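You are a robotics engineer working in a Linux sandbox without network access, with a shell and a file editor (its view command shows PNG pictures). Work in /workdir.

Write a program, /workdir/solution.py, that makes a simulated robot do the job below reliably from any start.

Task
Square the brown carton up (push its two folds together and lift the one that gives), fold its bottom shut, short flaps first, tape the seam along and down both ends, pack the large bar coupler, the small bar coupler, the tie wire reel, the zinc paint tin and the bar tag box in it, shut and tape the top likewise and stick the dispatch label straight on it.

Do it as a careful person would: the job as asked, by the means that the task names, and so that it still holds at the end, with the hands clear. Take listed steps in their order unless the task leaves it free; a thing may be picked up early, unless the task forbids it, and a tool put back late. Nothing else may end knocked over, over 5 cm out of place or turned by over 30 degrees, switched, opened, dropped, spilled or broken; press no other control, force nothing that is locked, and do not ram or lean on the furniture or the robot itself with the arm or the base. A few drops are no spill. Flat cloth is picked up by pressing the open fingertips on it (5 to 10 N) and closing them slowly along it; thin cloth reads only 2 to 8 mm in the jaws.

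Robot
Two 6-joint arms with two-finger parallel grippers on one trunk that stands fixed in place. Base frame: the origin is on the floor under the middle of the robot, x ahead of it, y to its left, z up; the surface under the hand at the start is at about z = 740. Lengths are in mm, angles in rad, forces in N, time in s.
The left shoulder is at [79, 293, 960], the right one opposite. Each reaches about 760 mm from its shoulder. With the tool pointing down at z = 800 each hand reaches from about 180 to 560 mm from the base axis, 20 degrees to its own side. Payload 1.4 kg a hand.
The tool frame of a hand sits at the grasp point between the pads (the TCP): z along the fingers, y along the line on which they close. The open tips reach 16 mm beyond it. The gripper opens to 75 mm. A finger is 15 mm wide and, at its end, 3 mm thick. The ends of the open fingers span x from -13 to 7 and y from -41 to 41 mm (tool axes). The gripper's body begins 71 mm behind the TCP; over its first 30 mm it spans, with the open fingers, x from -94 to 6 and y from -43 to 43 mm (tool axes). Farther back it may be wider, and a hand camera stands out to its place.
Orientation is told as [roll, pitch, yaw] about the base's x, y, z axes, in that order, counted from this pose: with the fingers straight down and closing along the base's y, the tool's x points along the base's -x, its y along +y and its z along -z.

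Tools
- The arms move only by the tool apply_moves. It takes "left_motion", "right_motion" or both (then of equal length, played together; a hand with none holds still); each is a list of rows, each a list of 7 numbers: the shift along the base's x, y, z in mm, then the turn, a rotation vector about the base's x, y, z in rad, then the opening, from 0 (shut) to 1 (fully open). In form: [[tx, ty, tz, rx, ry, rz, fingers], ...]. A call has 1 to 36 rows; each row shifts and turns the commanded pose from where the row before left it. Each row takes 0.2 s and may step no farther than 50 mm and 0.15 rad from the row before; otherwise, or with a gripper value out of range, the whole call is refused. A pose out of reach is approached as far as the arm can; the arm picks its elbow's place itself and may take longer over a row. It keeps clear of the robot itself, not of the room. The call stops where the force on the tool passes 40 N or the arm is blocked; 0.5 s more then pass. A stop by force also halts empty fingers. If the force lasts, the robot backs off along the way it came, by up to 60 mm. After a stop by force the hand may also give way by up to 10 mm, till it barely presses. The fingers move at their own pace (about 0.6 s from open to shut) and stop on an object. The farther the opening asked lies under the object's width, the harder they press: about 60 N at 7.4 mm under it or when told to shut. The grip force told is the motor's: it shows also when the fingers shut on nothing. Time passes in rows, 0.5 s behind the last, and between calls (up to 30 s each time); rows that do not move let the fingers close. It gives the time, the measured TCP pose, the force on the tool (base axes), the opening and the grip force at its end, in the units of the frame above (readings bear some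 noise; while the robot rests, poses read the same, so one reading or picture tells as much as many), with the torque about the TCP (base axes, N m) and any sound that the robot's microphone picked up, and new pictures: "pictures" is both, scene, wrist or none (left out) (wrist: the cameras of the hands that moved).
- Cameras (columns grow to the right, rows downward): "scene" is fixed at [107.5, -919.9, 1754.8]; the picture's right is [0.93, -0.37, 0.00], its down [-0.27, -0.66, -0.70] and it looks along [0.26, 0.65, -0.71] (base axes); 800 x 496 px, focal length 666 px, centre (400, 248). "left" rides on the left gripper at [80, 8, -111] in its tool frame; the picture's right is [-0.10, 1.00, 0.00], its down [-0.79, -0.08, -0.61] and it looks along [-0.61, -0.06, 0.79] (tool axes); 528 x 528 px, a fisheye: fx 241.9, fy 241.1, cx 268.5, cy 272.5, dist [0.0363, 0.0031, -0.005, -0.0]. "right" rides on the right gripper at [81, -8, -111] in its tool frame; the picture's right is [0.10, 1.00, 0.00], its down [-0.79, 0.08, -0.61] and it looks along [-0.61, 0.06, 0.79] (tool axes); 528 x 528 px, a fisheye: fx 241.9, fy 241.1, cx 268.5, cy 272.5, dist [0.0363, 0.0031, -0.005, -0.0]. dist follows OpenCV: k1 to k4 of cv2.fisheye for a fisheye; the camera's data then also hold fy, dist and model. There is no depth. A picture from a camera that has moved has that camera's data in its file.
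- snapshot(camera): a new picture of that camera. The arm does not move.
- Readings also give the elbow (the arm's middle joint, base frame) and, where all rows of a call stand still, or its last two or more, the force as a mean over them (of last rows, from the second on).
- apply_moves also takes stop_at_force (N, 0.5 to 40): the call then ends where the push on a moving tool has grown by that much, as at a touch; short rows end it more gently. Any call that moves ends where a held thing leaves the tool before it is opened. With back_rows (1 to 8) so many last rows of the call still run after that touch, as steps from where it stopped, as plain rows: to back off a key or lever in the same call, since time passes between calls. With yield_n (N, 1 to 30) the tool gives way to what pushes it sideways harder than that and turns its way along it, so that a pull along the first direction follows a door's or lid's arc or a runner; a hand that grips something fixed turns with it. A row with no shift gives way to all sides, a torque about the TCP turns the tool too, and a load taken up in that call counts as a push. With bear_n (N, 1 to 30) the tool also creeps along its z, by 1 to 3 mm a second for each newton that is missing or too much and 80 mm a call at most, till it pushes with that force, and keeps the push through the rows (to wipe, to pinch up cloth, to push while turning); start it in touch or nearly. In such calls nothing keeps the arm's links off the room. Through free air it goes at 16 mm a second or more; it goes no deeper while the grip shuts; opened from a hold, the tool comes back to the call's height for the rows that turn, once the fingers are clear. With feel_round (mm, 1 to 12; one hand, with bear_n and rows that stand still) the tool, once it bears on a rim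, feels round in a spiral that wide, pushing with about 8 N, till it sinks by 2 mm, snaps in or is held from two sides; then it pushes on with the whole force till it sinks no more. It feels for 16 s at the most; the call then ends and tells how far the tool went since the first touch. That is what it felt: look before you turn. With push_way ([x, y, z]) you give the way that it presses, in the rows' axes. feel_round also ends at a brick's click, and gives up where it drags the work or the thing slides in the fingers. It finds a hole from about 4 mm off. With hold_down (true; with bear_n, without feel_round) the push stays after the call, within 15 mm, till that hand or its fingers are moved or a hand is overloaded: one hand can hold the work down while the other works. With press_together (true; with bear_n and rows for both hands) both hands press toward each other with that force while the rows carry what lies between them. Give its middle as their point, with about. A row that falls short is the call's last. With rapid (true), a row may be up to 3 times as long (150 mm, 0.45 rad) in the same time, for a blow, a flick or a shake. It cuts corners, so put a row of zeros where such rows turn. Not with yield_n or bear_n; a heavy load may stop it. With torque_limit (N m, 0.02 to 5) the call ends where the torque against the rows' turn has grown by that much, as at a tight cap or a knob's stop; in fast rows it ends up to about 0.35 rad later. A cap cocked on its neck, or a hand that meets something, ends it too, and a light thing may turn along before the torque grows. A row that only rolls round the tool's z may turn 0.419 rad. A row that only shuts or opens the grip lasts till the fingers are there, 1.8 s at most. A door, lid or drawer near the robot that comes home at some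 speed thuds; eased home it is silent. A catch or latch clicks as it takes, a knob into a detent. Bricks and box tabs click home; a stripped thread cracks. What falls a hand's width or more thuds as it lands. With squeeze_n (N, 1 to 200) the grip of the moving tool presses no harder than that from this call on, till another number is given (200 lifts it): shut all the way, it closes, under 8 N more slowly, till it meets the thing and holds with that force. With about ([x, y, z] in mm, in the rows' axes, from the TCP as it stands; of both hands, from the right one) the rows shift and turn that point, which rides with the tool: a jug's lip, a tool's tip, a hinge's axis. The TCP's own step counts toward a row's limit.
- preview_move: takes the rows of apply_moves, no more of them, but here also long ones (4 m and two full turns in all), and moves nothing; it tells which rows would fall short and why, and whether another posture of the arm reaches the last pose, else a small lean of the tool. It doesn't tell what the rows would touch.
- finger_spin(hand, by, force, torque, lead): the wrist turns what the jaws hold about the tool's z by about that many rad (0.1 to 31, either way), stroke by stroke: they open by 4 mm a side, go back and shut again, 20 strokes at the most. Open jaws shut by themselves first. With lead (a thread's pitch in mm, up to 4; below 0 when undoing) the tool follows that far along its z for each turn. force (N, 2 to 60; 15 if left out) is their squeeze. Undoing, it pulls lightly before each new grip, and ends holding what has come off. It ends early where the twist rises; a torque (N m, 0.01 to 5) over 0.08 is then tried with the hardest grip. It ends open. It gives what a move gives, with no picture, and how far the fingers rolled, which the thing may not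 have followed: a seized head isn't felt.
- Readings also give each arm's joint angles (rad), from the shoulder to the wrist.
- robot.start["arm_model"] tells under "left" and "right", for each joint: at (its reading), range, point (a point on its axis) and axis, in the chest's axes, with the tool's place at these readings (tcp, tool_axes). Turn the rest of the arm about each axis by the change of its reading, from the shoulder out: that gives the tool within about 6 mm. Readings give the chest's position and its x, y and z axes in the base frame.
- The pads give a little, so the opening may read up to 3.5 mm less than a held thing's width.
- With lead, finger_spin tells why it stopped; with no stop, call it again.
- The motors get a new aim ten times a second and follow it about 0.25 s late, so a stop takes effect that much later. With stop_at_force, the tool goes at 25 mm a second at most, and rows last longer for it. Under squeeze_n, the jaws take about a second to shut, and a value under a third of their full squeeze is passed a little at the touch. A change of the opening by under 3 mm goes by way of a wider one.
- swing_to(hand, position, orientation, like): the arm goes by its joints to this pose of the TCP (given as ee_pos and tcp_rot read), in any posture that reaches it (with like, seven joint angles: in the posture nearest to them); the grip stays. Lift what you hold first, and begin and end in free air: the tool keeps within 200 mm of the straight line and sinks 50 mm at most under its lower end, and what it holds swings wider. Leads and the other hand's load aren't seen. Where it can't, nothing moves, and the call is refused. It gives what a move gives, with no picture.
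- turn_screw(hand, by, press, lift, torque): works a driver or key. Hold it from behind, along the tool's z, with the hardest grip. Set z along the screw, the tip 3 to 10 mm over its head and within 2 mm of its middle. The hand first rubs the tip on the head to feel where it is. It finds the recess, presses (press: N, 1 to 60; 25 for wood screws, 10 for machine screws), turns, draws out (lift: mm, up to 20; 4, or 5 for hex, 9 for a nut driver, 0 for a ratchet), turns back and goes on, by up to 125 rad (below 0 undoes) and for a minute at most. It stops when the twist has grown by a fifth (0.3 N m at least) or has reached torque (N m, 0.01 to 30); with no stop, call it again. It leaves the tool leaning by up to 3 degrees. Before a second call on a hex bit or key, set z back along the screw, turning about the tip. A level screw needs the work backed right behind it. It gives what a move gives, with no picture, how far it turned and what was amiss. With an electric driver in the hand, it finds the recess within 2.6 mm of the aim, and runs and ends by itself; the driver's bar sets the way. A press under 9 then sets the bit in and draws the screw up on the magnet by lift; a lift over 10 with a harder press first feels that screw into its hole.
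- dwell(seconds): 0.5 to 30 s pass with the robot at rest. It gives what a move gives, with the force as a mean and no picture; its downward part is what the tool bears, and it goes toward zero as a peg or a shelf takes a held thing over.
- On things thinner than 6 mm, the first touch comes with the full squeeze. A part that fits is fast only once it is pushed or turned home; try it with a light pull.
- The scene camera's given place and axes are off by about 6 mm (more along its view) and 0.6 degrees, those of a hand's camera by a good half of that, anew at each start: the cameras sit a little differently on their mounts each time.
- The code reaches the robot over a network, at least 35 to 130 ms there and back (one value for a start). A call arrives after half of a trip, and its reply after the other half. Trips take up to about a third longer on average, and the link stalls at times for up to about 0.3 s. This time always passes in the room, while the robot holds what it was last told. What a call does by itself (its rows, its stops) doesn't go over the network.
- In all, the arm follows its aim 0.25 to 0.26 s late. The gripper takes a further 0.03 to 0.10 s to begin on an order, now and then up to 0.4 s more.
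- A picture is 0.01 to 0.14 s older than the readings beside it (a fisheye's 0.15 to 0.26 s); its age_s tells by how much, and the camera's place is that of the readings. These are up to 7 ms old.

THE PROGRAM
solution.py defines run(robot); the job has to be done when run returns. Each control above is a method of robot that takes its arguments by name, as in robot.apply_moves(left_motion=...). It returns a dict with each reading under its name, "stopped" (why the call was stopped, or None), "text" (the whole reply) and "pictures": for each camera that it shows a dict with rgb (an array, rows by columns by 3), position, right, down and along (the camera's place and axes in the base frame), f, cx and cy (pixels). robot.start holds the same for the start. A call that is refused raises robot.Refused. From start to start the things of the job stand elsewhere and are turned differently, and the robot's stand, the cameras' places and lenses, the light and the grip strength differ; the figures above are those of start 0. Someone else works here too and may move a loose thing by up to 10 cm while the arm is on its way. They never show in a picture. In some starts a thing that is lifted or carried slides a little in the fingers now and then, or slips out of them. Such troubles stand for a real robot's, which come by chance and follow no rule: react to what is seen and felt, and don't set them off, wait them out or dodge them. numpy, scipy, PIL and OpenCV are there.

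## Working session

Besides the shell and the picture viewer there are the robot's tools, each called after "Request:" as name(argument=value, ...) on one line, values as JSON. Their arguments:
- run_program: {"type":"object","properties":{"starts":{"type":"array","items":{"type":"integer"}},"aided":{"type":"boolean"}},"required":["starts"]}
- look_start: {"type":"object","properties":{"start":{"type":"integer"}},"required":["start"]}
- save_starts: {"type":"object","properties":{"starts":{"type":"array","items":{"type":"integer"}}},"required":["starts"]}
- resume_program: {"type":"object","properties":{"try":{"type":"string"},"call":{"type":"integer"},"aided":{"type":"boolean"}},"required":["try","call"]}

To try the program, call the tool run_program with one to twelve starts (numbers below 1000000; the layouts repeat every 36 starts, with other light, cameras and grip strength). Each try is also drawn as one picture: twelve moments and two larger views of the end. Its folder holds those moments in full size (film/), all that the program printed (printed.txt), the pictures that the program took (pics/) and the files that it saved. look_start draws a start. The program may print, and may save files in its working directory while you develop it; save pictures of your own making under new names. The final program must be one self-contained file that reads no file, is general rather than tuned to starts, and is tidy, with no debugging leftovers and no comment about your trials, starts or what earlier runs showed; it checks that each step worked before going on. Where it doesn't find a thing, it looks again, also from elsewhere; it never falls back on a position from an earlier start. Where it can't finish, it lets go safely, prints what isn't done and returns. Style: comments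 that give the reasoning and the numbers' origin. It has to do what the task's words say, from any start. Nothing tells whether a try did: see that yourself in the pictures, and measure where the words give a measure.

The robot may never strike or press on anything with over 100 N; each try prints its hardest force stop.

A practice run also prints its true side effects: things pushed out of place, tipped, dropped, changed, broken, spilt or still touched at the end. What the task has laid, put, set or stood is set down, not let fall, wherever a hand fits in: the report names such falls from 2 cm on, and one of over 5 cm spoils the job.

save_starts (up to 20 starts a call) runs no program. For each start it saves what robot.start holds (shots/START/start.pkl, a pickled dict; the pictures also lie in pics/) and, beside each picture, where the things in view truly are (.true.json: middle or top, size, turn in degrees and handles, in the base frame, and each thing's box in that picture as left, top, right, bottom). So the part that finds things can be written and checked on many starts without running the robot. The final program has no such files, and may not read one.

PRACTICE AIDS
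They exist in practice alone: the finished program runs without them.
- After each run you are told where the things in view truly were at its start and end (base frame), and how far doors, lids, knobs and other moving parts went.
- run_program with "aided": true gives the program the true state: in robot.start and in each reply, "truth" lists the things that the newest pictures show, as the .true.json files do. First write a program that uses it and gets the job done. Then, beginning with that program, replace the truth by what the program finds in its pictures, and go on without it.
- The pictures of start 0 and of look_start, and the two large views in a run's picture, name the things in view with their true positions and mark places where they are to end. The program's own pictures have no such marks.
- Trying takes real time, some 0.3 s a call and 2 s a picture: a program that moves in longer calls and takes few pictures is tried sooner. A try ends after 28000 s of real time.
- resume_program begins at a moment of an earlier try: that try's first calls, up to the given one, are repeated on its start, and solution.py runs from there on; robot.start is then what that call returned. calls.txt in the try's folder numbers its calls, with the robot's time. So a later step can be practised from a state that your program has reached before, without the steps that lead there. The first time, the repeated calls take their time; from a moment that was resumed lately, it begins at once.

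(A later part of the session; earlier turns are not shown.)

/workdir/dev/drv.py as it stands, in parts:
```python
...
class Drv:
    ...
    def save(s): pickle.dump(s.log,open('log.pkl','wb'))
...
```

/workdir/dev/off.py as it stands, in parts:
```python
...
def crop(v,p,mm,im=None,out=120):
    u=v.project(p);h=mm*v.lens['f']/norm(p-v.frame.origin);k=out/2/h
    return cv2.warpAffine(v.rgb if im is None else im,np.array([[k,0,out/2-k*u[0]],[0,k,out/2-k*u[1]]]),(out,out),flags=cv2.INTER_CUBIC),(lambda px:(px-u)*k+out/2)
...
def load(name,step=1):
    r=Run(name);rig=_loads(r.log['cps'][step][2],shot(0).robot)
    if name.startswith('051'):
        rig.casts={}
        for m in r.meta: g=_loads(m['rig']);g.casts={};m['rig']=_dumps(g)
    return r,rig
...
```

Request:
run_program(starts=[127,128,129,130,131,132,133,134,135,137,138,139])

```text
start 127: the program ran to its end; ended at 1047 s after 482 calls; force stops 0; side effects: none; picture: runs/105_start127/film.png
truly, at the start (base frame, mm): brown carton middle [443.0, -94.0, 742.0], turned -75.0 degrees; large bar coupler middle [462.0, 94.0, 756.0], turned 111.0 degrees; brown carton inside top [400.0, -106.0, 828.0], turned -75.0 degrees; small bar coupler middle [345.0, 95.0, 753.0], turned 173.0 degrees; tie wire reel middle [476.0, 176.0, 755.0], turned -2.0 degrees; zinc paint tin middle [376.0, 344.0, 760.0], turned 172.0 degrees; bar tag box middle [457.0, 269.0, 755.0], turned 99.0 degrees; dispatch label middle [568.0, 186.0, 815.0], turned -94.0 degrees; brown carton left bottom flap middle [347.0, -84.0, 749.0], turned to 0.0 degrees (shut 90.0, open 0.0); brown carton front bottom flap middle [352.0, -119.0, 742.0], turned to 0.0 degrees (shut 90.0, open 0.0); brown carton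 left wall middle [433.0, -60.0, 749.0], turned to 2.0 degrees (shut 90.0, open 0.0); brown carton back bottom flap middle [397.0, -283.0, 752.0], turned to 0.0 degrees (shut 90.0, open 0.0); brown carton left top flap middle [520.0, -36.0, 749.0], turned to 0.0 degrees (shut 90.0, open 0.0); brown carton front top flap middle [533.0, -69.0, 742.0], turned to 0.0 degrees (shut 90.0, open 0.0); brown carton back wall middle [488.0, -258.0, 752.0], turned to 178.0 degrees (shut 90.0, open 0.0); brown carton back top flap middle [578.0, -233.0, 752.0], turned to 0.0 degrees (shut 90.0, open 0.0)
truly, at the end (base frame, mm): brown carton middle [532.0, -130.0, 792.0], turned -83.0 degrees; dispatch label middle [403.0, -151.0, 845.0], turned -172.0 degrees; brown carton right top flap middle [455.0, -219.0, 839.0], turned to 89.9 degrees (shut 90.0, open 0.0); brown carton back top flap middle [403.0, -147.0, 843.0], turned to 90.1 degrees (shut 90.0, open 0.0)
truly, parts that move: brown carton left bottom flap turns from 90 (shut) to 0 (open) degrees: 0 at the start, 0 to 164.9 on the way, 89.7 at the end; brown carton front bottom flap turns from 90 (shut) to 0 (open) degrees: 0 at the start, -0.2 to 90.3 on the way, 90 at the end; brown carton left wall turns from 90 (shut) to 0 (open) degrees: 2 at the start, 2 to 135 on the way, 89.5 at the end; brown carton back bottom flap turns from 90 (shut) to 0 (open) degrees: 0 at the start, 0 to 90.3 on the way, 90 at the end; brown carton left top flap turns from 90 (shut) to 0 (open) degrees: 0 at the start, 0 to 163.6 on the way, 89.9 at the end; brown carton front top flap turns from 90 (shut) to 0 (open) degrees: 0 at the start, 0 to 90.1 on the way, 89.9 at the end; brown carton back wall turns from 90 (shut) to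 0 (open) degrees: 178 at the start, 45 to 178 on the way, 90.5 at the end; brown carton back top flap turns from 90 (shut) to 0 (open) degrees: 0 at the start, 0 to 90.3 on the way, 90.1 at the end
All done.

start 128: the program ran to its end; ended at 1507 s after 711 calls; force stops 0; side effects: none; picture: runs/105_start128/film.png
truly, at the start (base frame, mm): brown carton middle [407.0, -35.0, 742.0], turned -59.0 degrees; large bar coupler middle [368.0, 233.0, 756.0], turned 10.0 degrees; brown carton inside top [369.0, -58.0, 828.0], turned -59.0 degrees; small bar coupler middle [488.0, 297.0, 753.0], turned -165.0 degrees; tie wire reel middle [453.0, 393.0, 755.0], turned -8.0 degrees; zinc paint tin middle [365.0, 364.0, 760.0], turned -65.0 degrees; bar tag box middle [579.0, 437.0, 755.0], turned 52.0 degrees; dispatch label middle [594.0, 244.0, 815.0], turned -98.0 degrees; brown carton left bottom flap middle [312.0, -51.0, 749.0], turned to 0.0 degrees (shut 90.0, open 0.0); brown carton front bottom flap middle [326.0, -83.0, 742.0], turned to 0.0 degrees (shut 90.0, open 0.0); brown carton left wall middle [389.0, -5.0, 749.0], turned to 2.0 degrees (shut 90.0, open 0.0); brown carton left top flap middle [466.0, 42.0, 749.0], turned to 0.0 degrees (shut 90.0, open 0.0); brown carton front top flap middle [487.0, 13.0, 742.0], turned to 0.0 degrees (shut 90.0, open 0.0); brown carton back bottom flap middle [414.0, -229.0, 752.0], turned to 0.0 degrees (shut 90.0, open 0.0); brown carton back wall middle [494.0, -180.0, 752.0], turned to 178.0 degrees (shut 90.0, open 0.0); label feeder middle [619.0, 241.0, 777.0], turned -98.0 degrees
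truly, at the end (base frame, mm): brown carton middle [548.0, -127.0, 792.0], turned -83.0 degrees; dispatch label middle [420.0, -142.0, 845.0], turned -174.0 degrees; brown carton right top flap middle [471.0, -216.0, 839.0], turned to 89.9 degrees (shut 90.0, open 0.0); brown carton back top flap middle [419.0, -143.0, 843.0], turned to 90.1 degrees (shut 90.0, open 0.0)
truly, parts that move: brown carton left bottom flap turns from 90 (shut) to 0 (open) degrees: 0 at the start, 0 to 164.6 on the way, 89.7 at the end; brown carton front bottom flap turns from 90 (shut) to 0 (open) degrees: 0 at the start, -1.1 to 90.3 on the way, 90 at the end; brown carton left wall turns from 90 (shut) to 0 (open) degrees: 2 at the start, 2 to 134.9 on the way, 89.5 at the end; brown carton left top flap turns from 90 (shut) to 0 (open) degrees: 0 at the start, 0 to 164.8 on the way, 89.9 at the end; brown carton front top flap turns from 90 (shut) to 0 (open) degrees: 0 at the start, -0.6 to 90.3 on the way, 90 at the end; brown carton back bottom flap turns from 90 (shut) to 0 (open) degrees: 0 at the start, -0.6 to 90.3 on the way, 90 at the end; brown carton back wall turns from 90 (shut) to 0 (open) degrees: 178 at the start, 45.1 to 178 on the way, 90.5 at the end; brown carton back top flap turns from 90 (shut) to 0 (open) degrees: 0 at the start, -0.1 to 90.3 on the way, 90.1 at the end
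pack the large bar coupler: the large bar coupler has slipped out of the fingers
pack the large bar coupler: the large bar coupler has slipped out of the fingers
pack the small bar coupler: the fingers have missed the small bar coupler
pack the zinc paint tin: the zinc paint tin has come down on something
pack the zinc paint tin: the zinc paint tin has come down on something
tape the top: the tape gun has slipped out of the fingers
tape the top: the tape gun is not to be seen
All done.

start 129: the program ran to its end; ended at 1180 s after 563 calls; force stops 0; side effects: none; picture: runs/105_start129/film.png
truly, at the start (base frame, mm): brown carton middle [460.0, -145.0, 742.0], turned -90.0 degrees; large bar coupler middle [342.0, 81.0, 756.0], turned -57.0 degrees; brown carton inside top [415.0, -145.0, 828.0], turned -90.0 degrees; small bar coupler middle [526.0, 136.0, 753.0], turned -130.0 degrees; tie wire reel middle [451.0, 119.0, 755.0], turned -91.0 degrees; zinc paint tin middle [421.0, 209.0, 760.0], turned -17.0 degrees; bar tag box middle [527.0, 251.0, 755.0], turned -142.0 degrees; dispatch label middle [605.0, 70.0, 815.0], turned -90.0 degrees; brown carton left bottom flap middle [370.0, -110.0, 749.0], turned to 0.0 degrees (shut 90.0, open 0.0); brown carton front bottom flap middle [366.0, -145.0, 742.0], turned to 0.0 degrees (shut 90.0, open 0.0); brown carton left wall middle [460.0, -110.0, 749.0], turned to 2.0 degrees (shut 90.0, open 0.0); brown carton back bottom flap middle [366.0, -315.0, 752.0], turned to 0.0 degrees (shut 90.0, open 0.0); brown carton back wall middle [460.0, -315.0, 752.0], turned to 178.0 degrees (shut 90.0, open 0.0); brown carton left top flap middle [550.0, -110.0, 749.0], turned to 0.0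 degrees (shut 90.0, open 0.0); brown carton front top flap middle [554.0, -145.0, 742.0], turned to 0.0 degrees (shut 90.0, open 0.0); brown carton back top flap middle [554.0, -315.0, 752.0], turned to 0.0 degrees (shut 90.0, open 0.0)
truly, at the end (base frame, mm): brown carton middle [542.0, -128.0, 792.0], turned -83.0 degrees; dispatch label middle [415.0, -148.0, 845.0], turned -172.0 degrees; brown carton right top flap middle [465.0, -218.0, 839.0], turned to 89.9 degrees (shut 90.0, open 0.0); brown carton back top flap middle [413.0, -146.0, 843.0], turned to 90.1 degrees (shut 90.0, open 0.0)
truly, parts that move: brown carton left bottom flap turns from 90 (shut) to 0 (open) degrees: 0 at the start, 0 to 163.4 on the way, 89.7 at the end; brown carton front bottom flap turns from 90 (shut) to 0 (open) degrees: 0 at the start, 0 to 90.3 on the way, 90 at the end; brown carton left wall turns from 90 (shut) to 0 (open) degrees: 2 at the start, 2 to 133.8 on the way, 89.4 at the end; brown carton back bottom flap turns from 90 (shut) to 0 (open) degrees: 0 at the start, -0.1 to 90.3 on the way, 90 at the end; brown carton back wall turns from 90 (shut) to 0 (open) degrees: 178 at the start, 46.2 to 178 on the way, 90.6 at the end; brown carton left top flap turns from 90 (shut) to 0 (open) degrees: 0 at the start, 0 to 163.6 on the way, 89.9 at the end; brown carton front top flap turns from 90 (shut) to 0 (open) degrees: 0 at the start, 0 to 90.3 on the way, 90.1 at the end; brown carton back top flap turns from 90 (shut) to 0 (open) degrees: 0 at the start, 0 to 90.3 on the way, 90.1 at the end
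pack the large bar coupler: the carton does not look as it should
pack the small bar coupler: the fingers have missed the small bar coupler
pack the small bar coupler: the carton does not look as it should
pack the small bar coupler: the carton does not look as it should
All done.

start 130: the program ran to its end; ended at 1058 s after 479 calls; force stops 1, the hardest at 40 N; side effects: none; picture: runs/105_start130/film.png
truly, at the start (base frame, mm): brown carton middle [392.0, -128.0, 742.0], turned -96.0 degrees; large bar coupler middle [278.0, 78.0, 756.0], turned 121.0 degrees; brown carton inside top [347.0, -123.0, 828.0], turned -96.0 degrees; small bar coupler middle [362.0, 233.0, 753.0], turned 155.0 degrees; tie wire reel middle [443.0, 173.0, 755.0], turned 92.0 degrees; zinc paint tin middle [652.0, 246.0, 760.0], turned 108.0 degrees; bar tag box middle [276.0, 245.0, 755.0], turned -96.0 degrees; dispatch label middle [550.0, 112.0, 815.0], turned -122.0 degrees; brown carton left bottom flap middle [306.0, -84.0, 749.0], turned to 0.0 degrees (shut 90.0, open 0.0); brown carton front bottom flap middle [298.0, -118.0, 742.0], turned to 0.0 degrees (shut 90.0, open 0.0); brown carton left wall middle [395.0, -93.0, 749.0], turned to 2.0 degrees (shut 90.0, open 0.0); brown carton back bottom flap middle [281.0, -287.0, 752.0], turned to 0.0 degrees (shut 90.0, open 0.0); brown carton back wall middle [374.0, -297.0, 752.0], turned to 178.0 degrees (shut 90.0, open 0.0); brown carton left top flap middle [485.0, -102.0, 749.0], turned to 0.0 degrees (shut 90.0, open 0.0); brown carton front top flap middle [485.0, -137.0, 742.0], turned to 0.0 degrees (shut 90.0, open 0.0); brown carton back top flap middle [468.0, -306.0, 752.0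], turned to 0.0 degrees (shut 90.0, open 0.0)
truly, at the end (base frame, mm): brown carton middle [547.0, -122.0, 792.0], turned -82.0 degrees; dispatch label middle [421.0, -145.0, 845.0], turned -170.0 degrees; brown carton right top flap middle [472.0, -213.0, 839.0], turned to 90.0 degrees (shut 90.0, open 0.0); brown carton back top flap middle [418.0, -142.0, 843.0], turned to 90.2 degrees (shut 90.0, open 0.0); brown carton front top flap middle [504.0, -128.0, 843.0], turned to 90.1 degrees (shut 90.0, open 0.0)
truly, parts that move: brown carton left bottom flap turns from 90 (shut) to 0 (open) degrees: 0 at the start, 0 to 164.8 on the way, 89.7 at the end; brown carton front bottom flap turns from 90 (shut) to 0 (open) degrees: 0 at the start, -3.4 to 90.3 on the way, 90 at the end; brown carton left wall turns from 90 (shut) to 0 (open) degrees: 2 at the start, 2 to 135 on the way, 89.6 at the end; brown carton back bottom flap turns from 90 (shut) to 0 (open) degrees: 0 at the start, -4.3 to 90.3 on the way, 90 at the end; brown carton back wall turns from 90 (shut) to 0 (open) degrees: 178 at the start, 45 to 178 on the way, 90.4 at the end; brown carton left top flap turns from 90 (shut) to 0 (open) degrees: 0 at the start, 0 to 163.9 on the way, 90 at the end; brown carton front top flap turns from 90 (shut) to 0 (open) degrees: 0 at the start, 0 to 90.3 on the way, 90.1 at the end; brown carton back top flap turns from 90 (shut) to 0 (open) degrees: 0 at the start, -0.1 to 90.3 on the way, 90.2 at the end
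tape the bottom: the tape gun has come down on something
tape the bottom: stopped in row 2 (right hand): the force on the tool passed its limit at 40 N (the readings are from after the stop); the commanded pose is now the measured one
All done.

start 131: the program ran to its end; ended at 1000 s after 442 calls; force stops 0; side effects: none; picture: runs/105_start131/film.png
truly, at the start (base frame, mm): brown carton middle [437.0, -107.0, 742.0], turned -108.0 degrees; large bar coupler middle [363.0, 290.0, 756.0], turned -2.0 degrees; brown carton inside top [394.0, -93.0, 828.0], turned -108.0 degrees; small bar coupler middle [371.0, 204.0, 753.0], turned -13.0 degrees; tie wire reel middle [549.0, 304.0, 755.0], turned -103.0 degrees; zinc paint tin middle [324.0, 113.0, 760.0], turned -78.0 degrees; bar tag box middle [283.0, 261.0, 755.0], turned -114.0 degrees; dispatch label middle [553.0, 120.0, 815.0], turned -101.0 degrees; brown carton left bottom flap middle [362.0, -46.0, 749.0], turned to 0.0 degrees (shut 90.0, open 0.0); brown carton front bottom flap middle [347.0, -78.0, 742.0], turned to 0.0 degrees (shut 90.0, open 0.0); brown carton left wall middle [448.0, -74.0, 749.0], turned to 2.0 degrees (shut 90.0, open 0.0); brown carton back bottom flap middle [295.0, -240.0, 752.0], turned to 0.0 degrees (shut 90.0, open 0.0); brown carton back wall middle [384.0, -269.0, 752.0], turned to 178.0 degrees (shut 90.0, open 0.0); brown carton right bottom flap middle [288.0, -274.0, 745.0], turned to -0.0 degrees (shut 90.0, open 0.0); brown carton left top flap middle [533.0, -101.0, 749.0], turned to 0.0 degrees (shut 90.0, open 0.0); brown carton front top flap middle [526.0, -136.0, 742.0], turned to 0.0 degrees (shut 90.0, open 0.0)
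truly, at the end (base frame, mm): brown carton middle [544.0, -119.0, 792.0], turned -80.0 degrees; dispatch label middle [417.0, -144.0, 845.0], turned -169.0 degrees; brown carton right top flap middle [472.0, -211.0, 839.0], turned to 89.8 degrees (shut 90.0, open 0.0); brown carton back top flap middle [416.0, -142.0, 843.0], turned to 90.1 degrees (shut 90.0, open 0.0)
truly, parts that move: brown carton left bottom flap turns from 90 (shut) to 0 (open) degrees: 0 at the start, 0 to 164.3 on the way, 89.7 at the end; brown carton front bottom flap turns from 90 (shut) to 0 (open) degrees: 0 at the start, 0 to 90.3 on the way, 90 at the end; brown carton left wall turns from 90 (shut) to 0 (open) degrees: 2 at the start, 2 to 133.6 on the way, 89.5 at the end; brown carton back bottom flap turns from 90 (shut) to 0 (open) degrees: 0 at the start, -1 to 90.3 on the way, 90 at the end; brown carton back wall turns from 90 (shut) to 0 (open) degrees: 178 at the start, 46.4 to 178 on the way, 90.5 at the end; brown carton right bottom flap turns from 90 (shut) to 0 (open) degrees: -0 at the start, -0 to 166.5 on the way, 89.7 at the end; brown carton left top flap turns from 90 (shut) to 0 (open) degrees: 0 at the start, 0 to 163.4 on the way, 89.8 at the end; brown carton front top flap turns from 90 (shut) to 0 (open) degrees: 0 at the start, 0 to 90.3 on the way, 90.1 at the end
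All done.

start 132: the program ran to its end; ended at 1500 s after 692 calls; force stops 0; side effects: none; picture: runs/105_start132/film.png
truly, at the start (base frame, mm): brown carton middle [446.0, -144.0, 742.0], turned -69.0 degrees; large bar coupler middle [383.0, 50.0, 756.0], turned 156.0 degrees; brown carton inside top [405.0, -160.0, 828.0], turned -69.0 degrees; small bar coupler middle [410.0, 164.0, 753.0], turned -154.0 degrees; tie wire reel middle [460.0, 323.0, 755.0], turned -133.0 degrees; zinc paint tin middle [521.0, 208.0, 760.0], turned -82.0 degrees; bar tag box middle [527.0, 113.0, 755.0], turned 89.0 degrees; dispatch label middle [700.0, 145.0, 815.0], turned -111.0 degrees; brown carton left bottom flap middle [350.0, -144.0, 749.0], turned to 0.0 degrees (shut 90.0, open 0.0); brown carton front bottom flap middle [359.0, -178.0, 742.0], turned to 0.0 degrees (shut 90.0, open 0.0); brown carton left wall middle [433.0, -111.0, 749.0], turned to 2.0 degrees (shut 90.0, open 0.0); brown carton left top flap middle [517.0, -78.0, 749.0], turned to 0.0 degrees (shut 90.0, open 0.0); brown carton front top flap middle [534.0, -110.0, 742.0], turned to 0.0 degrees (shut 90.0, open 0.0); brown carton back bottom flap middle [421.0, -336.0, 752.0], turned to 0.0 degrees (shut 90.0, open 0.0); brown carton back wall middle [508.0, -302.0, 752.0], turned to 178.0 degrees (shut 90.0, open 0.0); brown carton right bottom flap middle [437.0, -368.0, 745.0], turned to -0.0 degrees (shut 90.0, open 0.0)
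truly, at the end (base frame, mm): brown carton middle [549.0, -128.0, 792.0], turned -84.0 degrees; dispatch label middle [422.0, -143.0, 845.0], turned -175.0 degrees; brown carton right top flap middle [471.0, -217.0, 839.0], turned to 89.9 degrees (shut 90.0, open 0.0); brown carton back top flap middle [419.0, -144.0, 843.0], turned to 90.2 degrees (shut 90.0, open 0.0); brown carton front top flap middle [506.0, -133.0, 843.0], turned to 90.1 degrees (shut 90.0, open 0.0)
truly, parts that move: brown carton left bottom flap turns from 90 (shut) to 0 (open) degrees: 0 at the start, 0 to 164.2 on the way, 89.7 at the end; brown carton front bottom flap turns from 90 (shut) to 0 (open) degrees: 0 at the start, -3.9 to 90.3 on the way, 90 at the end; brown carton left wall turns from 90 (shut) to 0 (open) degrees: 2 at the start, 2 to 135 on the way, 89.4 at the end; brown carton left top flap turns from 90 (shut) to 0 (open) degrees: 0 at the start, 0 to 164.6 on the way, 89.9 at the end; brown carton front top flap turns from 90 (shut) to 0 (open) degrees: 0 at the start, -0.5 to 90.3 on the way, 90.1 at the end; brown carton back bottom flap turns from 90 (shut) to 0 (open) degrees: 0 at the start, -4.5 to 90.3 on the way, 90 at the end; brown carton back wall turns from 90 (shut) to 0 (open) degrees: 178 at the start, 45 to 178 on the way, 90.6 at the end; brown carton right bottom flap turns from 90 (shut) to 0 (open) degrees: -0 at the start, -0.1 to 164.7 on the way, 89.7 at the end
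tape the bottom: the tape gun has slipped out of the fingers
tape the top: the tape gun has slipped out of the fingers
tape the top: the right hand has no room (-16 mm at best)
tape the top: the right hand has no room (-35 mm at best)
All done.

start 133: the program ran to its end; ended at 1046 s after 489 calls; force stops 0; side effects: none; picture: runs/105_start133/film.png
truly, at the start (base frame, mm): brown carton middle [461.0, -150.0, 742.0], turned -108.0 degrees; large bar coupler middle [312.0, 76.0, 756.0], turned -177.0 degrees; brown carton inside top [418.0, -136.0, 828.0], turned -108.0 degrees; small bar coupler middle [373.0, 93.0, 753.0], turned -178.0 degrees; tie wire reel middle [507.0, 42.0, 755.0], turned 3.0 degrees; zinc paint tin middle [386.0, 228.0, 760.0], turned -142.0 degrees; bar tag box middle [495.0, 199.0, 755.0], turned 13.0 degrees; dispatch label middle [636.0, 114.0, 815.0], turned -94.0 degrees; brown carton left bottom flap middle [386.0, -89.0, 749.0], turned to 0.0 degrees (shut 90.0, open 0.0); brown carton front bottom flap middle [371.0, -121.0, 742.0], turned to 0.0 degrees (shut 90.0, open 0.0); brown carton left wall middle [471.0, -116.0, 749.0], turned to 2.0 degrees (shut 90.0, open 0.0); brown carton back bottom flap middle [320.0, -283.0, 752.0], turned to 0.0 degrees (shut 90.0, open 0.0); brown carton right bottom flap middle [313.0, -318.0, 745.0], turned to -0.0 degrees (shut 90.0, open 0.0); brown carton back wall middle [409.0, -312.0, 752.0], turned to 178.0 degrees (shut 90.0, open 0.0); brown carton left top flap middle [557.0, -143.0, 749.0], turned to 0.0 degrees (shut 90.0, open 0.0); brown carton front top flap middle [550.0, -178.0, 742.0], turned to 0.0 degrees (shut 90.0, open 0.0)
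truly, at the end (base frame, mm): brown carton middle [536.0, -129.0, 792.0], turned -86.0 degrees; dispatch label middle [409.0, -141.0, 845.0], turned -175.0 degrees; brown carton right top flap middle [455.0, -215.0, 839.0], turned to 89.9 degrees (shut 90.0, open 0.0); brown carton back top flap middle [406.0, -141.0, 843.0], turned to 90.2 degrees (shut 90.0, open 0.0)
truly, parts that move: brown carton left bottom flap turns from 90 (shut) to 0 (open) degrees: 0 at the start, 0 to 163.7 on the way, 89.7 at the end; brown carton front bottom flap turns from 90 (shut) to 0 (open) degrees: 0 at the start, -0.8 to 90.3 on the way, 90 at the end; brown carton left wall turns from 90 (shut) to 0 (open) degrees: 2 at the start, 2 to 133.7 on the way, 89.4 at the end; brown carton back bottom flap turns from 90 (shut) to 0 (open) degrees: 0 at the start, -0.8 to 90.3 on the way, 90 at the end; brown carton right bottom flap turns from 90 (shut) to 0 (open) degrees: -0 at the start, -0 to 166.4 on the way, 89.7 at the end; brown carton back wall turns from 90 (shut) to 0 (open) degrees: 178 at the start, 46.3 to 178 on the way, 90.6 at the end; brown carton left top flap turns from 90 (shut) to 0 (open) degrees: 0 at the start, 0 to 163 on the way, 89.9 at the end; brown carton front top flap turns from 90 (shut) to 0 (open) degrees: 0 at the start, 0 to 90.3 on the way, 90.1 at the end
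All done.

start 134: the program ran to its end; ended at 1085 s after 507 calls; force stops 0; side effects: none; picture: runs/105_start134/film.png
truly, at the start (base frame, mm): brown carton middle [424.0, -188.0, 742.0], turned -61.0 degrees; large bar coupler middle [413.0, 114.0, 756.0], turned -143.0 degrees; brown carton inside top [385.0, -209.0, 828.0], turned -61.0 degrees; small bar coupler middle [419.0, 290.0, 753.0], turned 79.0 degrees; tie wire reel middle [336.0, 30.0, 755.0], turned -6.0 degrees; zinc paint tin middle [496.0, 162.0, 760.0], turned 161.0 degrees; bar tag box middle [591.0, 280.0, 755.0], turned 151.0 degrees; dispatch label middle [612.0, 106.0, 815.0], turned -85.0 degrees; brown carton left bottom flap middle [329.0, -201.0, 749.0], turned to 0.0 degrees (shut 90.0, open 0.0); brown carton left wall middle [407.0, -157.0, 749.0], turned to 2.0 degrees (shut 90.0, open 0.0); brown carton front bottom flap middle [342.0, -233.0, 742.0], turned to 0.0 degrees (shut 90.0, open 0.0); brown carton left top flap middle [486.0, -113.0, 749.0], turned to 0.0 degrees (shut 90.0, open 0.0); brown carton front top flap middle [506.0, -142.0, 742.0], turned to 0.0 degrees (shut 90.0, open 0.0); brown carton back bottom flap middle [425.0, -382.0, 752.0], turned to 0.0 degrees (shut 90.0, open 0.0); brown carton back wall middle [507.0, -336.0, 752.0], turned to 178.0 degrees (shut 90.0, open 0.0); brown carton back top flap middle [589.0, -290.0, 752.0], turned to 0.0 degrees (shut 90.0, open 0.0)
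truly, at the end (base frame, mm): brown carton middle [541.0, -131.0, 792.0], turned -85.0 degrees; dispatch label middle [413.0, -147.0, 845.0], turned -174.0 degrees; brown carton right top flap middle [460.0, -217.0, 839.0], turned to 89.9 degrees (shut 90.0, open 0.0); brown carton back top flap middle [411.0, -143.0, 843.0], turned to 90.1 degrees (shut 90.0, open 0.0)
truly, parts that move: brown carton left bottom flap turns from 90 (shut) to 0 (open) degrees: 0 at the start, 0 to 164.5 on the way, 89.7 at the end; brown carton left wall turns from 90 (shut) to 0 (open) degrees: 2 at the start, 2 to 134.2 on the way, 89.4 at the end; brown carton front bottom flap turns from 90 (shut) to 0 (open) degrees: 0 at the start, 0 to 90.3 on the way, 90 at the end; brown carton left top flap turns from 90 (shut) to 0 (open) degrees: 0 at the start, 0 to 164.1 on the way, 89.9 at the end; brown carton front top flap turns from 90 (shut) to 0 (open) degrees: 0 at the start, -0.1 to 90.3 on the way, 90.1 at the end; brown carton back bottom flap turns from 90 (shut) to 0 (open) degrees: 0 at the start, -0.4 to 90.3 on the way, 90 at the end; brown carton back wall turns from 90 (shut) to 0 (open) degrees: 178 at the start, 45.8 to 178 on the way, 90.6 at the end; brown carton back top flap turns from 90 (shut) to 0 (open) degrees: 0 at the start, 0 to 90.3 on the way, 90.1 at the end
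pack the bar tag box: the bar tag box has slipped out of the fingers
All done.

start 135: the program ran to its end; ended at 1074 s after 480 calls; force stops 0; side effects: none; picture: runs/105_start135/film.png
truly, at the start (base frame, mm): brown carton middle [510.0, 5.0, 742.0], turned -90.0 degrees; large bar coupler middle [508.0, 304.0, 756.0], turned 3.0 degrees; brown carton inside top [465.0, 5.0, 828.0], turned -90.0 degrees; small bar coupler middle [502.0, 407.0, 753.0], turned 52.0 degrees; tie wire reel middle [510.0, 205.0, 755.0], turned -90.0 degrees; zinc paint tin middle [401.0, 370.0, 760.0], turned -153.0 degrees; bar tag box middle [638.0, 380.0, 755.0], turned 177.0 degrees; dispatch label middle [655.0, 220.0, 815.0], turned -90.0 degrees; brown carton front bottom flap middle [416.0, 5.0, 742.0], turned to 0.0 degrees (shut 90.0, open 0.0); brown carton left bottom flap middle [420.0, 40.0, 749.0], turned to 0.0 degrees (shut 90.0, open 0.0); brown carton back bottom flap middle [416.0, -165.0, 752.0], turned to 0.0 degrees (shut 90.0, open 0.0); brown carton right bottom flap middle [420.0, -200.0, 745.0], turned to -0.0 degrees (shut 90.0, open 0.0); brown carton left wall middle [510.0, 40.0, 749.0], turned to 2.0 degrees (shut 90.0, open 0.0); brown carton back wall middle [510.0, -165.0, 752.0], turned to 178.0 degrees (shut 90.0, open 0.0); brown carton left top flap middle [600.0, 40.0, 749.0], turned to 0.0 degrees (shut 90.0, open 0.0); brown carton front top flap middle [604.0, 5.0, 742.0], turned to 0.0 degrees (shut 90.0, open 0.0)
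truly, at the end (base frame, mm): brown carton middle [549.0, -130.0, 792.0], turned -83.0 degrees; dispatch label middle [419.0, -150.0, 845.0], turned -172.0 degrees; brown carton right top flap middle [473.0, -220.0, 839.0], turned to 89.9 degrees (shut 90.0, open 0.0); brown carton back top flap middle [420.0, -148.0, 843.0], turned to 90.1 degrees (shut 90.0, open 0.0)
truly, parts that move: brown carton front bottom flap turns from 90 (shut) to 0 (open) degrees: 0 at the start, -1.9 to 90.3 on the way, 90 at the end; brown carton left bottom flap turns from 90 (shut) to 0 (open) degrees: 0 at the start, 0 to 164.1 on the way, 89.7 at the end; brown carton back bottom flap turns from 90 (shut) to 0 (open) degrees: 0 at the start, -1.8 to 90.3 on the way, 90 at the end; brown carton right bottom flap turns from 90 (shut) to 0 (open) degrees: -0 at the start, -0 to 167 on the way, 89.7 at the end; brown carton left wall turns from 90 (shut) to 0 (open) degrees: 2 at the start, 2 to 134.1 on the way, 89.6 at the end; brown carton back wall turns from 90 (shut) to 0 (open) degrees: 178 at the start, 45.9 to 178 on the way, 90.4 at the end; brown carton left top flap turns from 90 (shut) to 0 (open) degrees: 0 at the start, 0 to 164.6 on the way, 89.9 at the end; brown carton front top flap turns from 90 (shut) to 0 (open) degrees: 0 at the start, -0.1 to 90.3 on the way, 90.1 at the end
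All done.

start 137: the program ran to its end; ended at 1213 s after 597 calls; force stops 0; side effects: none; picture: runs/105_start137/film.png
truly, at the start (base frame, mm): brown carton middle [529.0, -210.0, 742.0], turned -68.0 degrees; large bar coupler middle [466.0, 48.0, 756.0], turned 42.0 degrees; brown carton inside top [487.0, -227.0, 828.0], turned -68.0 degrees; small bar coupler middle [410.0, 271.0, 753.0], turned -39.0 degrees; tie wire reel middle [377.0, -55.0, 755.0], turned -8.0 degrees; zinc paint tin middle [414.0, 167.0, 760.0], turned -91.0 degrees; bar tag box middle [537.0, 201.0, 755.0], turned 108.0 degrees; dispatch label middle [586.0, 14.0, 815.0], turned -94.0 degrees; brown carton left bottom flap middle [432.0, -211.0, 749.0], turned to 0.0 degrees (shut 90.0, open 0.0); brown carton front bottom flap middle [442.0, -245.0, 742.0], turned to 0.0 degrees (shut 90.0, open 0.0); brown carton left wall middle [516.0, -178.0, 749.0], turned to 2.0 degrees (shut 90.0, open 0.0); brown carton left top flap middle [599.0, -144.0, 749.0], turned to 0.0 degrees (shut 90.0, open 0.0); brown carton back bottom flap middle [505.0, -403.0, 752.0], turned to 0.0 degrees (shut 90.0, open 0.0); brown carton front top flap middle [616.0, -175.0, 742.0], turned to 0.0 degrees (shut 90.0, open 0.0); brown carton back wall middle [592.0, -368.0, 752.0], turned to 178.0 degrees (shut 90.0, open 0.0); label feeder middle [612.0, 12.0, 777.0], turned -94.0 degrees
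truly, at the end (base frame, mm): brown carton middle [530.0, -128.0, 792.0], turned -79.0 degrees; dispatch label middle [408.0, -155.0, 845.0], turned -169.0 degrees; brown carton right top flap middle [460.0, -223.0, 839.0], turned to 89.9 degrees (shut 90.0, open 0.0); brown carton back top flap middle [403.0, -155.0, 843.0], turned to 90.1 degrees (shut 90.0, open 0.0)
truly, parts that move: brown carton left bottom flap turns from 90 (shut) to 0 (open) degrees: 0 at the start, 0 to 163.5 on the way, 89.7 at the end; brown carton front bottom flap turns from 90 (shut) to 0 (open) degrees: 0 at the start, -2.6 to 90.3 on the way, 90 at the end; brown carton left wall turns from 90 (shut) to 0 (open) degrees: 2 at the start, 2 to 135 on the way, 89.6 at the end; brown carton left top flap turns from 90 (shut) to 0 (open) degrees: 0 at the start, 0 to 163.4 on the way, 89.9 at the end; brown carton back bottom flap turns from 90 (shut) to 0 (open) degrees: 0 at the start, -1.8 to 90.3 on the way, 90 at the end; brown carton front top flap turns from 90 (shut) to 0 (open) degrees: 0 at the start, 0 to 90.3 on the way, 90.1 at the end; brown carton back wall turns from 90 (shut) to 0 (open) degrees: 178 at the start, 45 to 178 on the way, 90.4 at the end; brown carton right bottom flap turns from 90 (shut) to 0 (open) degrees: -0 at the start, -0 to 164.5 on the way, 89.7 at the end
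tape the bottom: the tape gun has come down on something
pack the large bar coupler: the large bar coupler has slipped out of the fingers
All done.

start 138: the program ran to its end; ended at 1068 s after 498 calls; force stops 0; side effects: none; picture: runs/105_start138/film.png
truly, at the start (base frame, mm): brown carton middle [442.0, -193.0, 742.0], turned -92.0 degrees; large bar coupler middle [346.0, 283.0, 756.0], turned -117.0 degrees; brown carton inside top [398.0, -191.0, 828.0], turned -92.0 degrees; small bar coupler middle [326.0, 168.0, 753.0], turned 104.0 degrees; tie wire reel middle [412.0, 61.0, 755.0], turned 107.0 degrees; zinc paint tin middle [527.0, 118.0, 760.0], turned -159.0 degrees; bar tag box middle [453.0, 240.0, 755.0], turned 22.0 degrees; dispatch label middle [646.0, 74.0, 815.0], turned -103.0 degrees; brown carton left bottom flap middle [354.0, -154.0, 749.0], turned to 0.0 degrees (shut 90.0, open 0.0); brown carton front bottom flap middle [349.0, -189.0, 742.0], turned to 0.0 degrees (shut 90.0, open 0.0); brown carton left wall middle [444.0, -158.0, 749.0], turned to 2.0 degrees (shut 90.0, open 0.0); brown carton left top flap middle [534.0, -161.0, 749.0], turned to 0.0 degrees (shut 90.0, open 0.0); brown carton back bottom flap middle [342.0, -359.0, 752.0], turned to 0.0 degrees (shut 90.0, open 0.0); brown carton front top flap middle [536.0, -196.0, 742.0], turned to 0.0 degrees (shut 90.0, open 0.0); brown carton back wall middle [436.0, -363.0, 752.0], turned to 178.0 degrees (shut 90.0, open 0.0); brown carton back top flap middle [530.0, -366.0, 752.0], turned to 0.0 degrees (shut 90.0, open 0.0)
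truly, at the end (base frame, mm): brown carton middle [543.0, -131.0, 792.0], turned -85.0 degrees; dispatch label middle [415.0, -145.0, 845.0], turned -174.0 degrees; brown carton right top flap middle [464.0, -218.0, 839.0], turned to 89.9 degrees (shut 90.0, open 0.0); brown carton back top flap middle [414.0, -144.0, 843.0], turned to 90.1 degrees (shut 90.0, open 0.0)
truly, parts that move: brown carton left bottom flap turns from 90 (shut) to 0 (open) degrees: 0 at the start, 0 to 165.2 on the way, 89.7 at the end; brown carton front bottom flap turns from 90 (shut) to 0 (open) degrees: 0 at the start, -0.2 to 90.3 on the way, 90 at the end; brown carton left wall turns from 90 (shut) to 0 (open) degrees: 2 at the start, 2 to 135 on the way, 89.5 at the end; brown carton left top flap turns from 90 (shut) to 0 (open) degrees: 0 at the start, 0 to 164.7 on the way, 89.9 at the end; brown carton back bottom flap turns from 90 (shut) to 0 (open) degrees: 0 at the start, -0.6 to 90.3 on the way, 90 at the end; brown carton front top flap turns from 90 (shut) to 0 (open) degrees: 0 at the start, -0.1 to 90.3 on the way, 90.1 at the end; brown carton back wall turns from 90 (shut) to 0 (open) degrees: 178 at the start, 45 to 178 on the way, 90.5 at the end; brown carton back top flap turns from 90 (shut) to 0 (open) degrees: 0 at the start, -1.3 to 90.3 on the way, 90.1 at the end
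All done.

start 139: the program ran to its end; ended at 1137 s after 549 calls; force stops 0; side effects: none; picture: runs/105_start139/film.png
truly, at the start (base frame, mm): brown carton middle [510.0, -10.0, 742.0], turned -74.0 degrees; large bar coupler middle [332.0, 313.0, 756.0], turned 113.0 degrees; brown carton inside top [467.0, -22.0, 828.0], turned -74.0 degrees; small bar coupler middle [422.0, 301.0, 753.0], turned 36.0 degrees; tie wire reel middle [423.0, 410.0, 755.0], turned -87.0 degrees; zinc paint tin middle [515.0, 441.0, 760.0], turned 19.0 degrees; bar tag box middle [463.0, 189.0, 755.0], turned -104.0 degrees; dispatch label middle [590.0, 243.0, 815.0], turned -87.0 degrees; brown carton left bottom flap middle [414.0, -1.0, 749.0], turned to 0.0 degrees (shut 90.0, open 0.0); brown carton front bottom flap middle [419.0, -36.0, 742.0], turned to 0.0 degrees (shut 90.0, open 0.0); brown carton left wall middle [500.0, 23.0, 749.0], turned to 2.0 degrees (shut 90.0, open 0.0); brown carton back bottom flap middle [465.0, -199.0, 752.0], turned to 0.0 degrees (shut 90.0, open 0.0); brown carton left top flap middle [587.0, 48.0, 749.0], turned to 0.0 degrees (shut 90.0, open 0.0); brown carton back wall middle [555.0, -174.0, 752.0], turned to 178.0 degrees (shut 90.0, open 0.0); brown carton front top flap middle [600.0, 15.0, 742.0], turned to 0.0 degrees (shut 90.0, open 0.0)
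truly, at the end (base frame, mm): brown carton middle [538.0, -128.0, 792.0], turned -83.0 degrees; dispatch label middle [415.0, -145.0, 845.0], turned -173.0 degrees; brown carton right top flap middle [462.0, -217.0, 839.0], turned to 90.0 degrees (shut 90.0, open 0.0); brown carton back top flap middle [409.0, -145.0, 843.0], turned to 90.2 degrees (shut 90.0, open 0.0)
truly, parts that move: brown carton left bottom flap turns from 90 (shut) to 0 (open) degrees: 0 at the start, 0 to 164.6 on the way, 89.7 at the end; brown carton front bottom flap turns from 90 (shut) to 0 (open) degrees: 0 at the start, -1.4 to 90.3 on the way, 90 at the end; brown carton left wall turns from 90 (shut) to 0 (open) degrees: 2 at the start, 2 to 134.4 on the way, 89.6 at the end; brown carton back bottom flap turns from 90 (shut) to 0 (open) degrees: 0 at the start, -0.2 to 90.3 on the way, 90 at the end; brown carton left top flap turns from 90 (shut) to 0 (open) degrees: 0 at the start, 0 to 163.1 on the way, 90 at the end; brown carton back wall turns from 90 (shut) to 0 (open) degrees: 178 at the start, 45.6 to 178 on the way, 90.4 at the end; brown carton front top flap turns from 90 (shut) to 0 (open) degrees: 0 at the start, 0 to 90.3 on the way, 90.1 at the end; brown carton back top flap turns from 90 (shut) to 0 (open) degrees: 0 at the start, -0.6 to 90.3 on the way, 90.2 at the end
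square the carton up: a fingertip slipped off its fold
pack the small bar coupler: the fingers have missed the small bar coupler
All done.
```

```bash
cd /workdir; for d in runs/105_start*; do echo "--- $d"; cut -c1-160 $d/printed.txt | head -20; done
```

```text
--- runs/105_start127
All done.
--- runs/105_start128
pack the large bar coupler: the large bar coupler has slipped out of the fingers
pack the large bar coupler: the large bar coupler has slipped out of the fingers
pack the small bar coupler: the fingers have missed the small bar coupler
pack the zinc paint tin: the zinc paint tin has come down on something
pack the zinc paint tin: the zinc paint tin has come down on something
tape the top: the tape gun has slipped out of the fingers
tape the top: the tape gun is not to be seen
All done.
--- runs/105_start129
pack the large bar coupler: the carton does not look as it should
pack the small bar coupler: the fingers have missed the small bar coupler
pack the small bar coupler: the carton does not look as it should
pack the small bar coupler: the carton does not look as it should
All done.
--- runs/105_start130
tape the bottom: the tape gun has come down on something
tape the bottom: stopped in row 2 (right hand): the force on the tool passed its limit at 40 N (the readings are from after the stop); the commanded pose is now
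All done.
--- runs/105_start131
All done.
--- runs/105_start132
tape the bottom: the tape gun has slipped out of the fingers
tape the top: the tape gun has slipped out of the fingers
tape the top: the right hand has no room (-16 mm at best)
tape the top: the right hand has no room (-35 mm at best)
All done.
--- runs/105_start133
All done.
--- runs/105_start134
pack the bar tag box: the bar tag box has slipped out of the fingers
All done.
--- runs/105_start135
All done.
--- runs/105_start137
tape the bottom: the tape gun has come down on something
pack the large bar coupler: the large bar coupler has slipped out of the fingers
All done.
--- runs/105_start138
All done.
--- runs/105_start139
square the carton up: a fingertip slipped off its fold
pack the small bar coupler: the fingers have missed the small bar coupler
All done.
```

```bash
cd /workdir; cmp solution.py runs/105_start127/solution.py && echo same; python3 - <<'EOF'
from PIL import Image, ImageDraw
import glob, json, numpy as np
ds=sorted(glob.glob('runs/105_start*'))
W=Image.new('RGB',(3*640,4*397)); Z=Image.new('RGB',(4*450,3*450))
for i,d in enumerate(ds):
    f=sorted(glob.glob(d+'/film/[0-9]*.png'))[-1]
    im=Image.open(f).convert('RGB')
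    c=json.load(open(sorted(glob.glob(d+'/pics/*scene.json'))[0]))
    p=np.array([455,-140,820])-np.array(c['position']); z=p@c['along']; k=im.width/800
    u,v=(c['cx']+c['f']*(p@c['right'])/z)*k,(c['cy']+c['f']*(p@c['down'])/z)*k; r=185*c['f']/z*k
    a=im.resize((640,397),Image.LANCZOS); ImageDraw.Draw(a).text((4,4),d[-3:],fill='yellow'); W.paste(a,(i%3*640,i//3*397))
    b=im.crop((u-r,v-r,u+r,v+r)).resize((450,450),Image.LANCZOS); ImageDraw.Draw(b).text((4,4),d[-3:],fill='yellow'); Z.paste(b,(i%4*450,i//4*450))
W.save('tmp/a.png'); Z.save('tmp/b.png'); print(f)
EOF
```

```text
same
runs/105_start139/film/11_1137s.png
```

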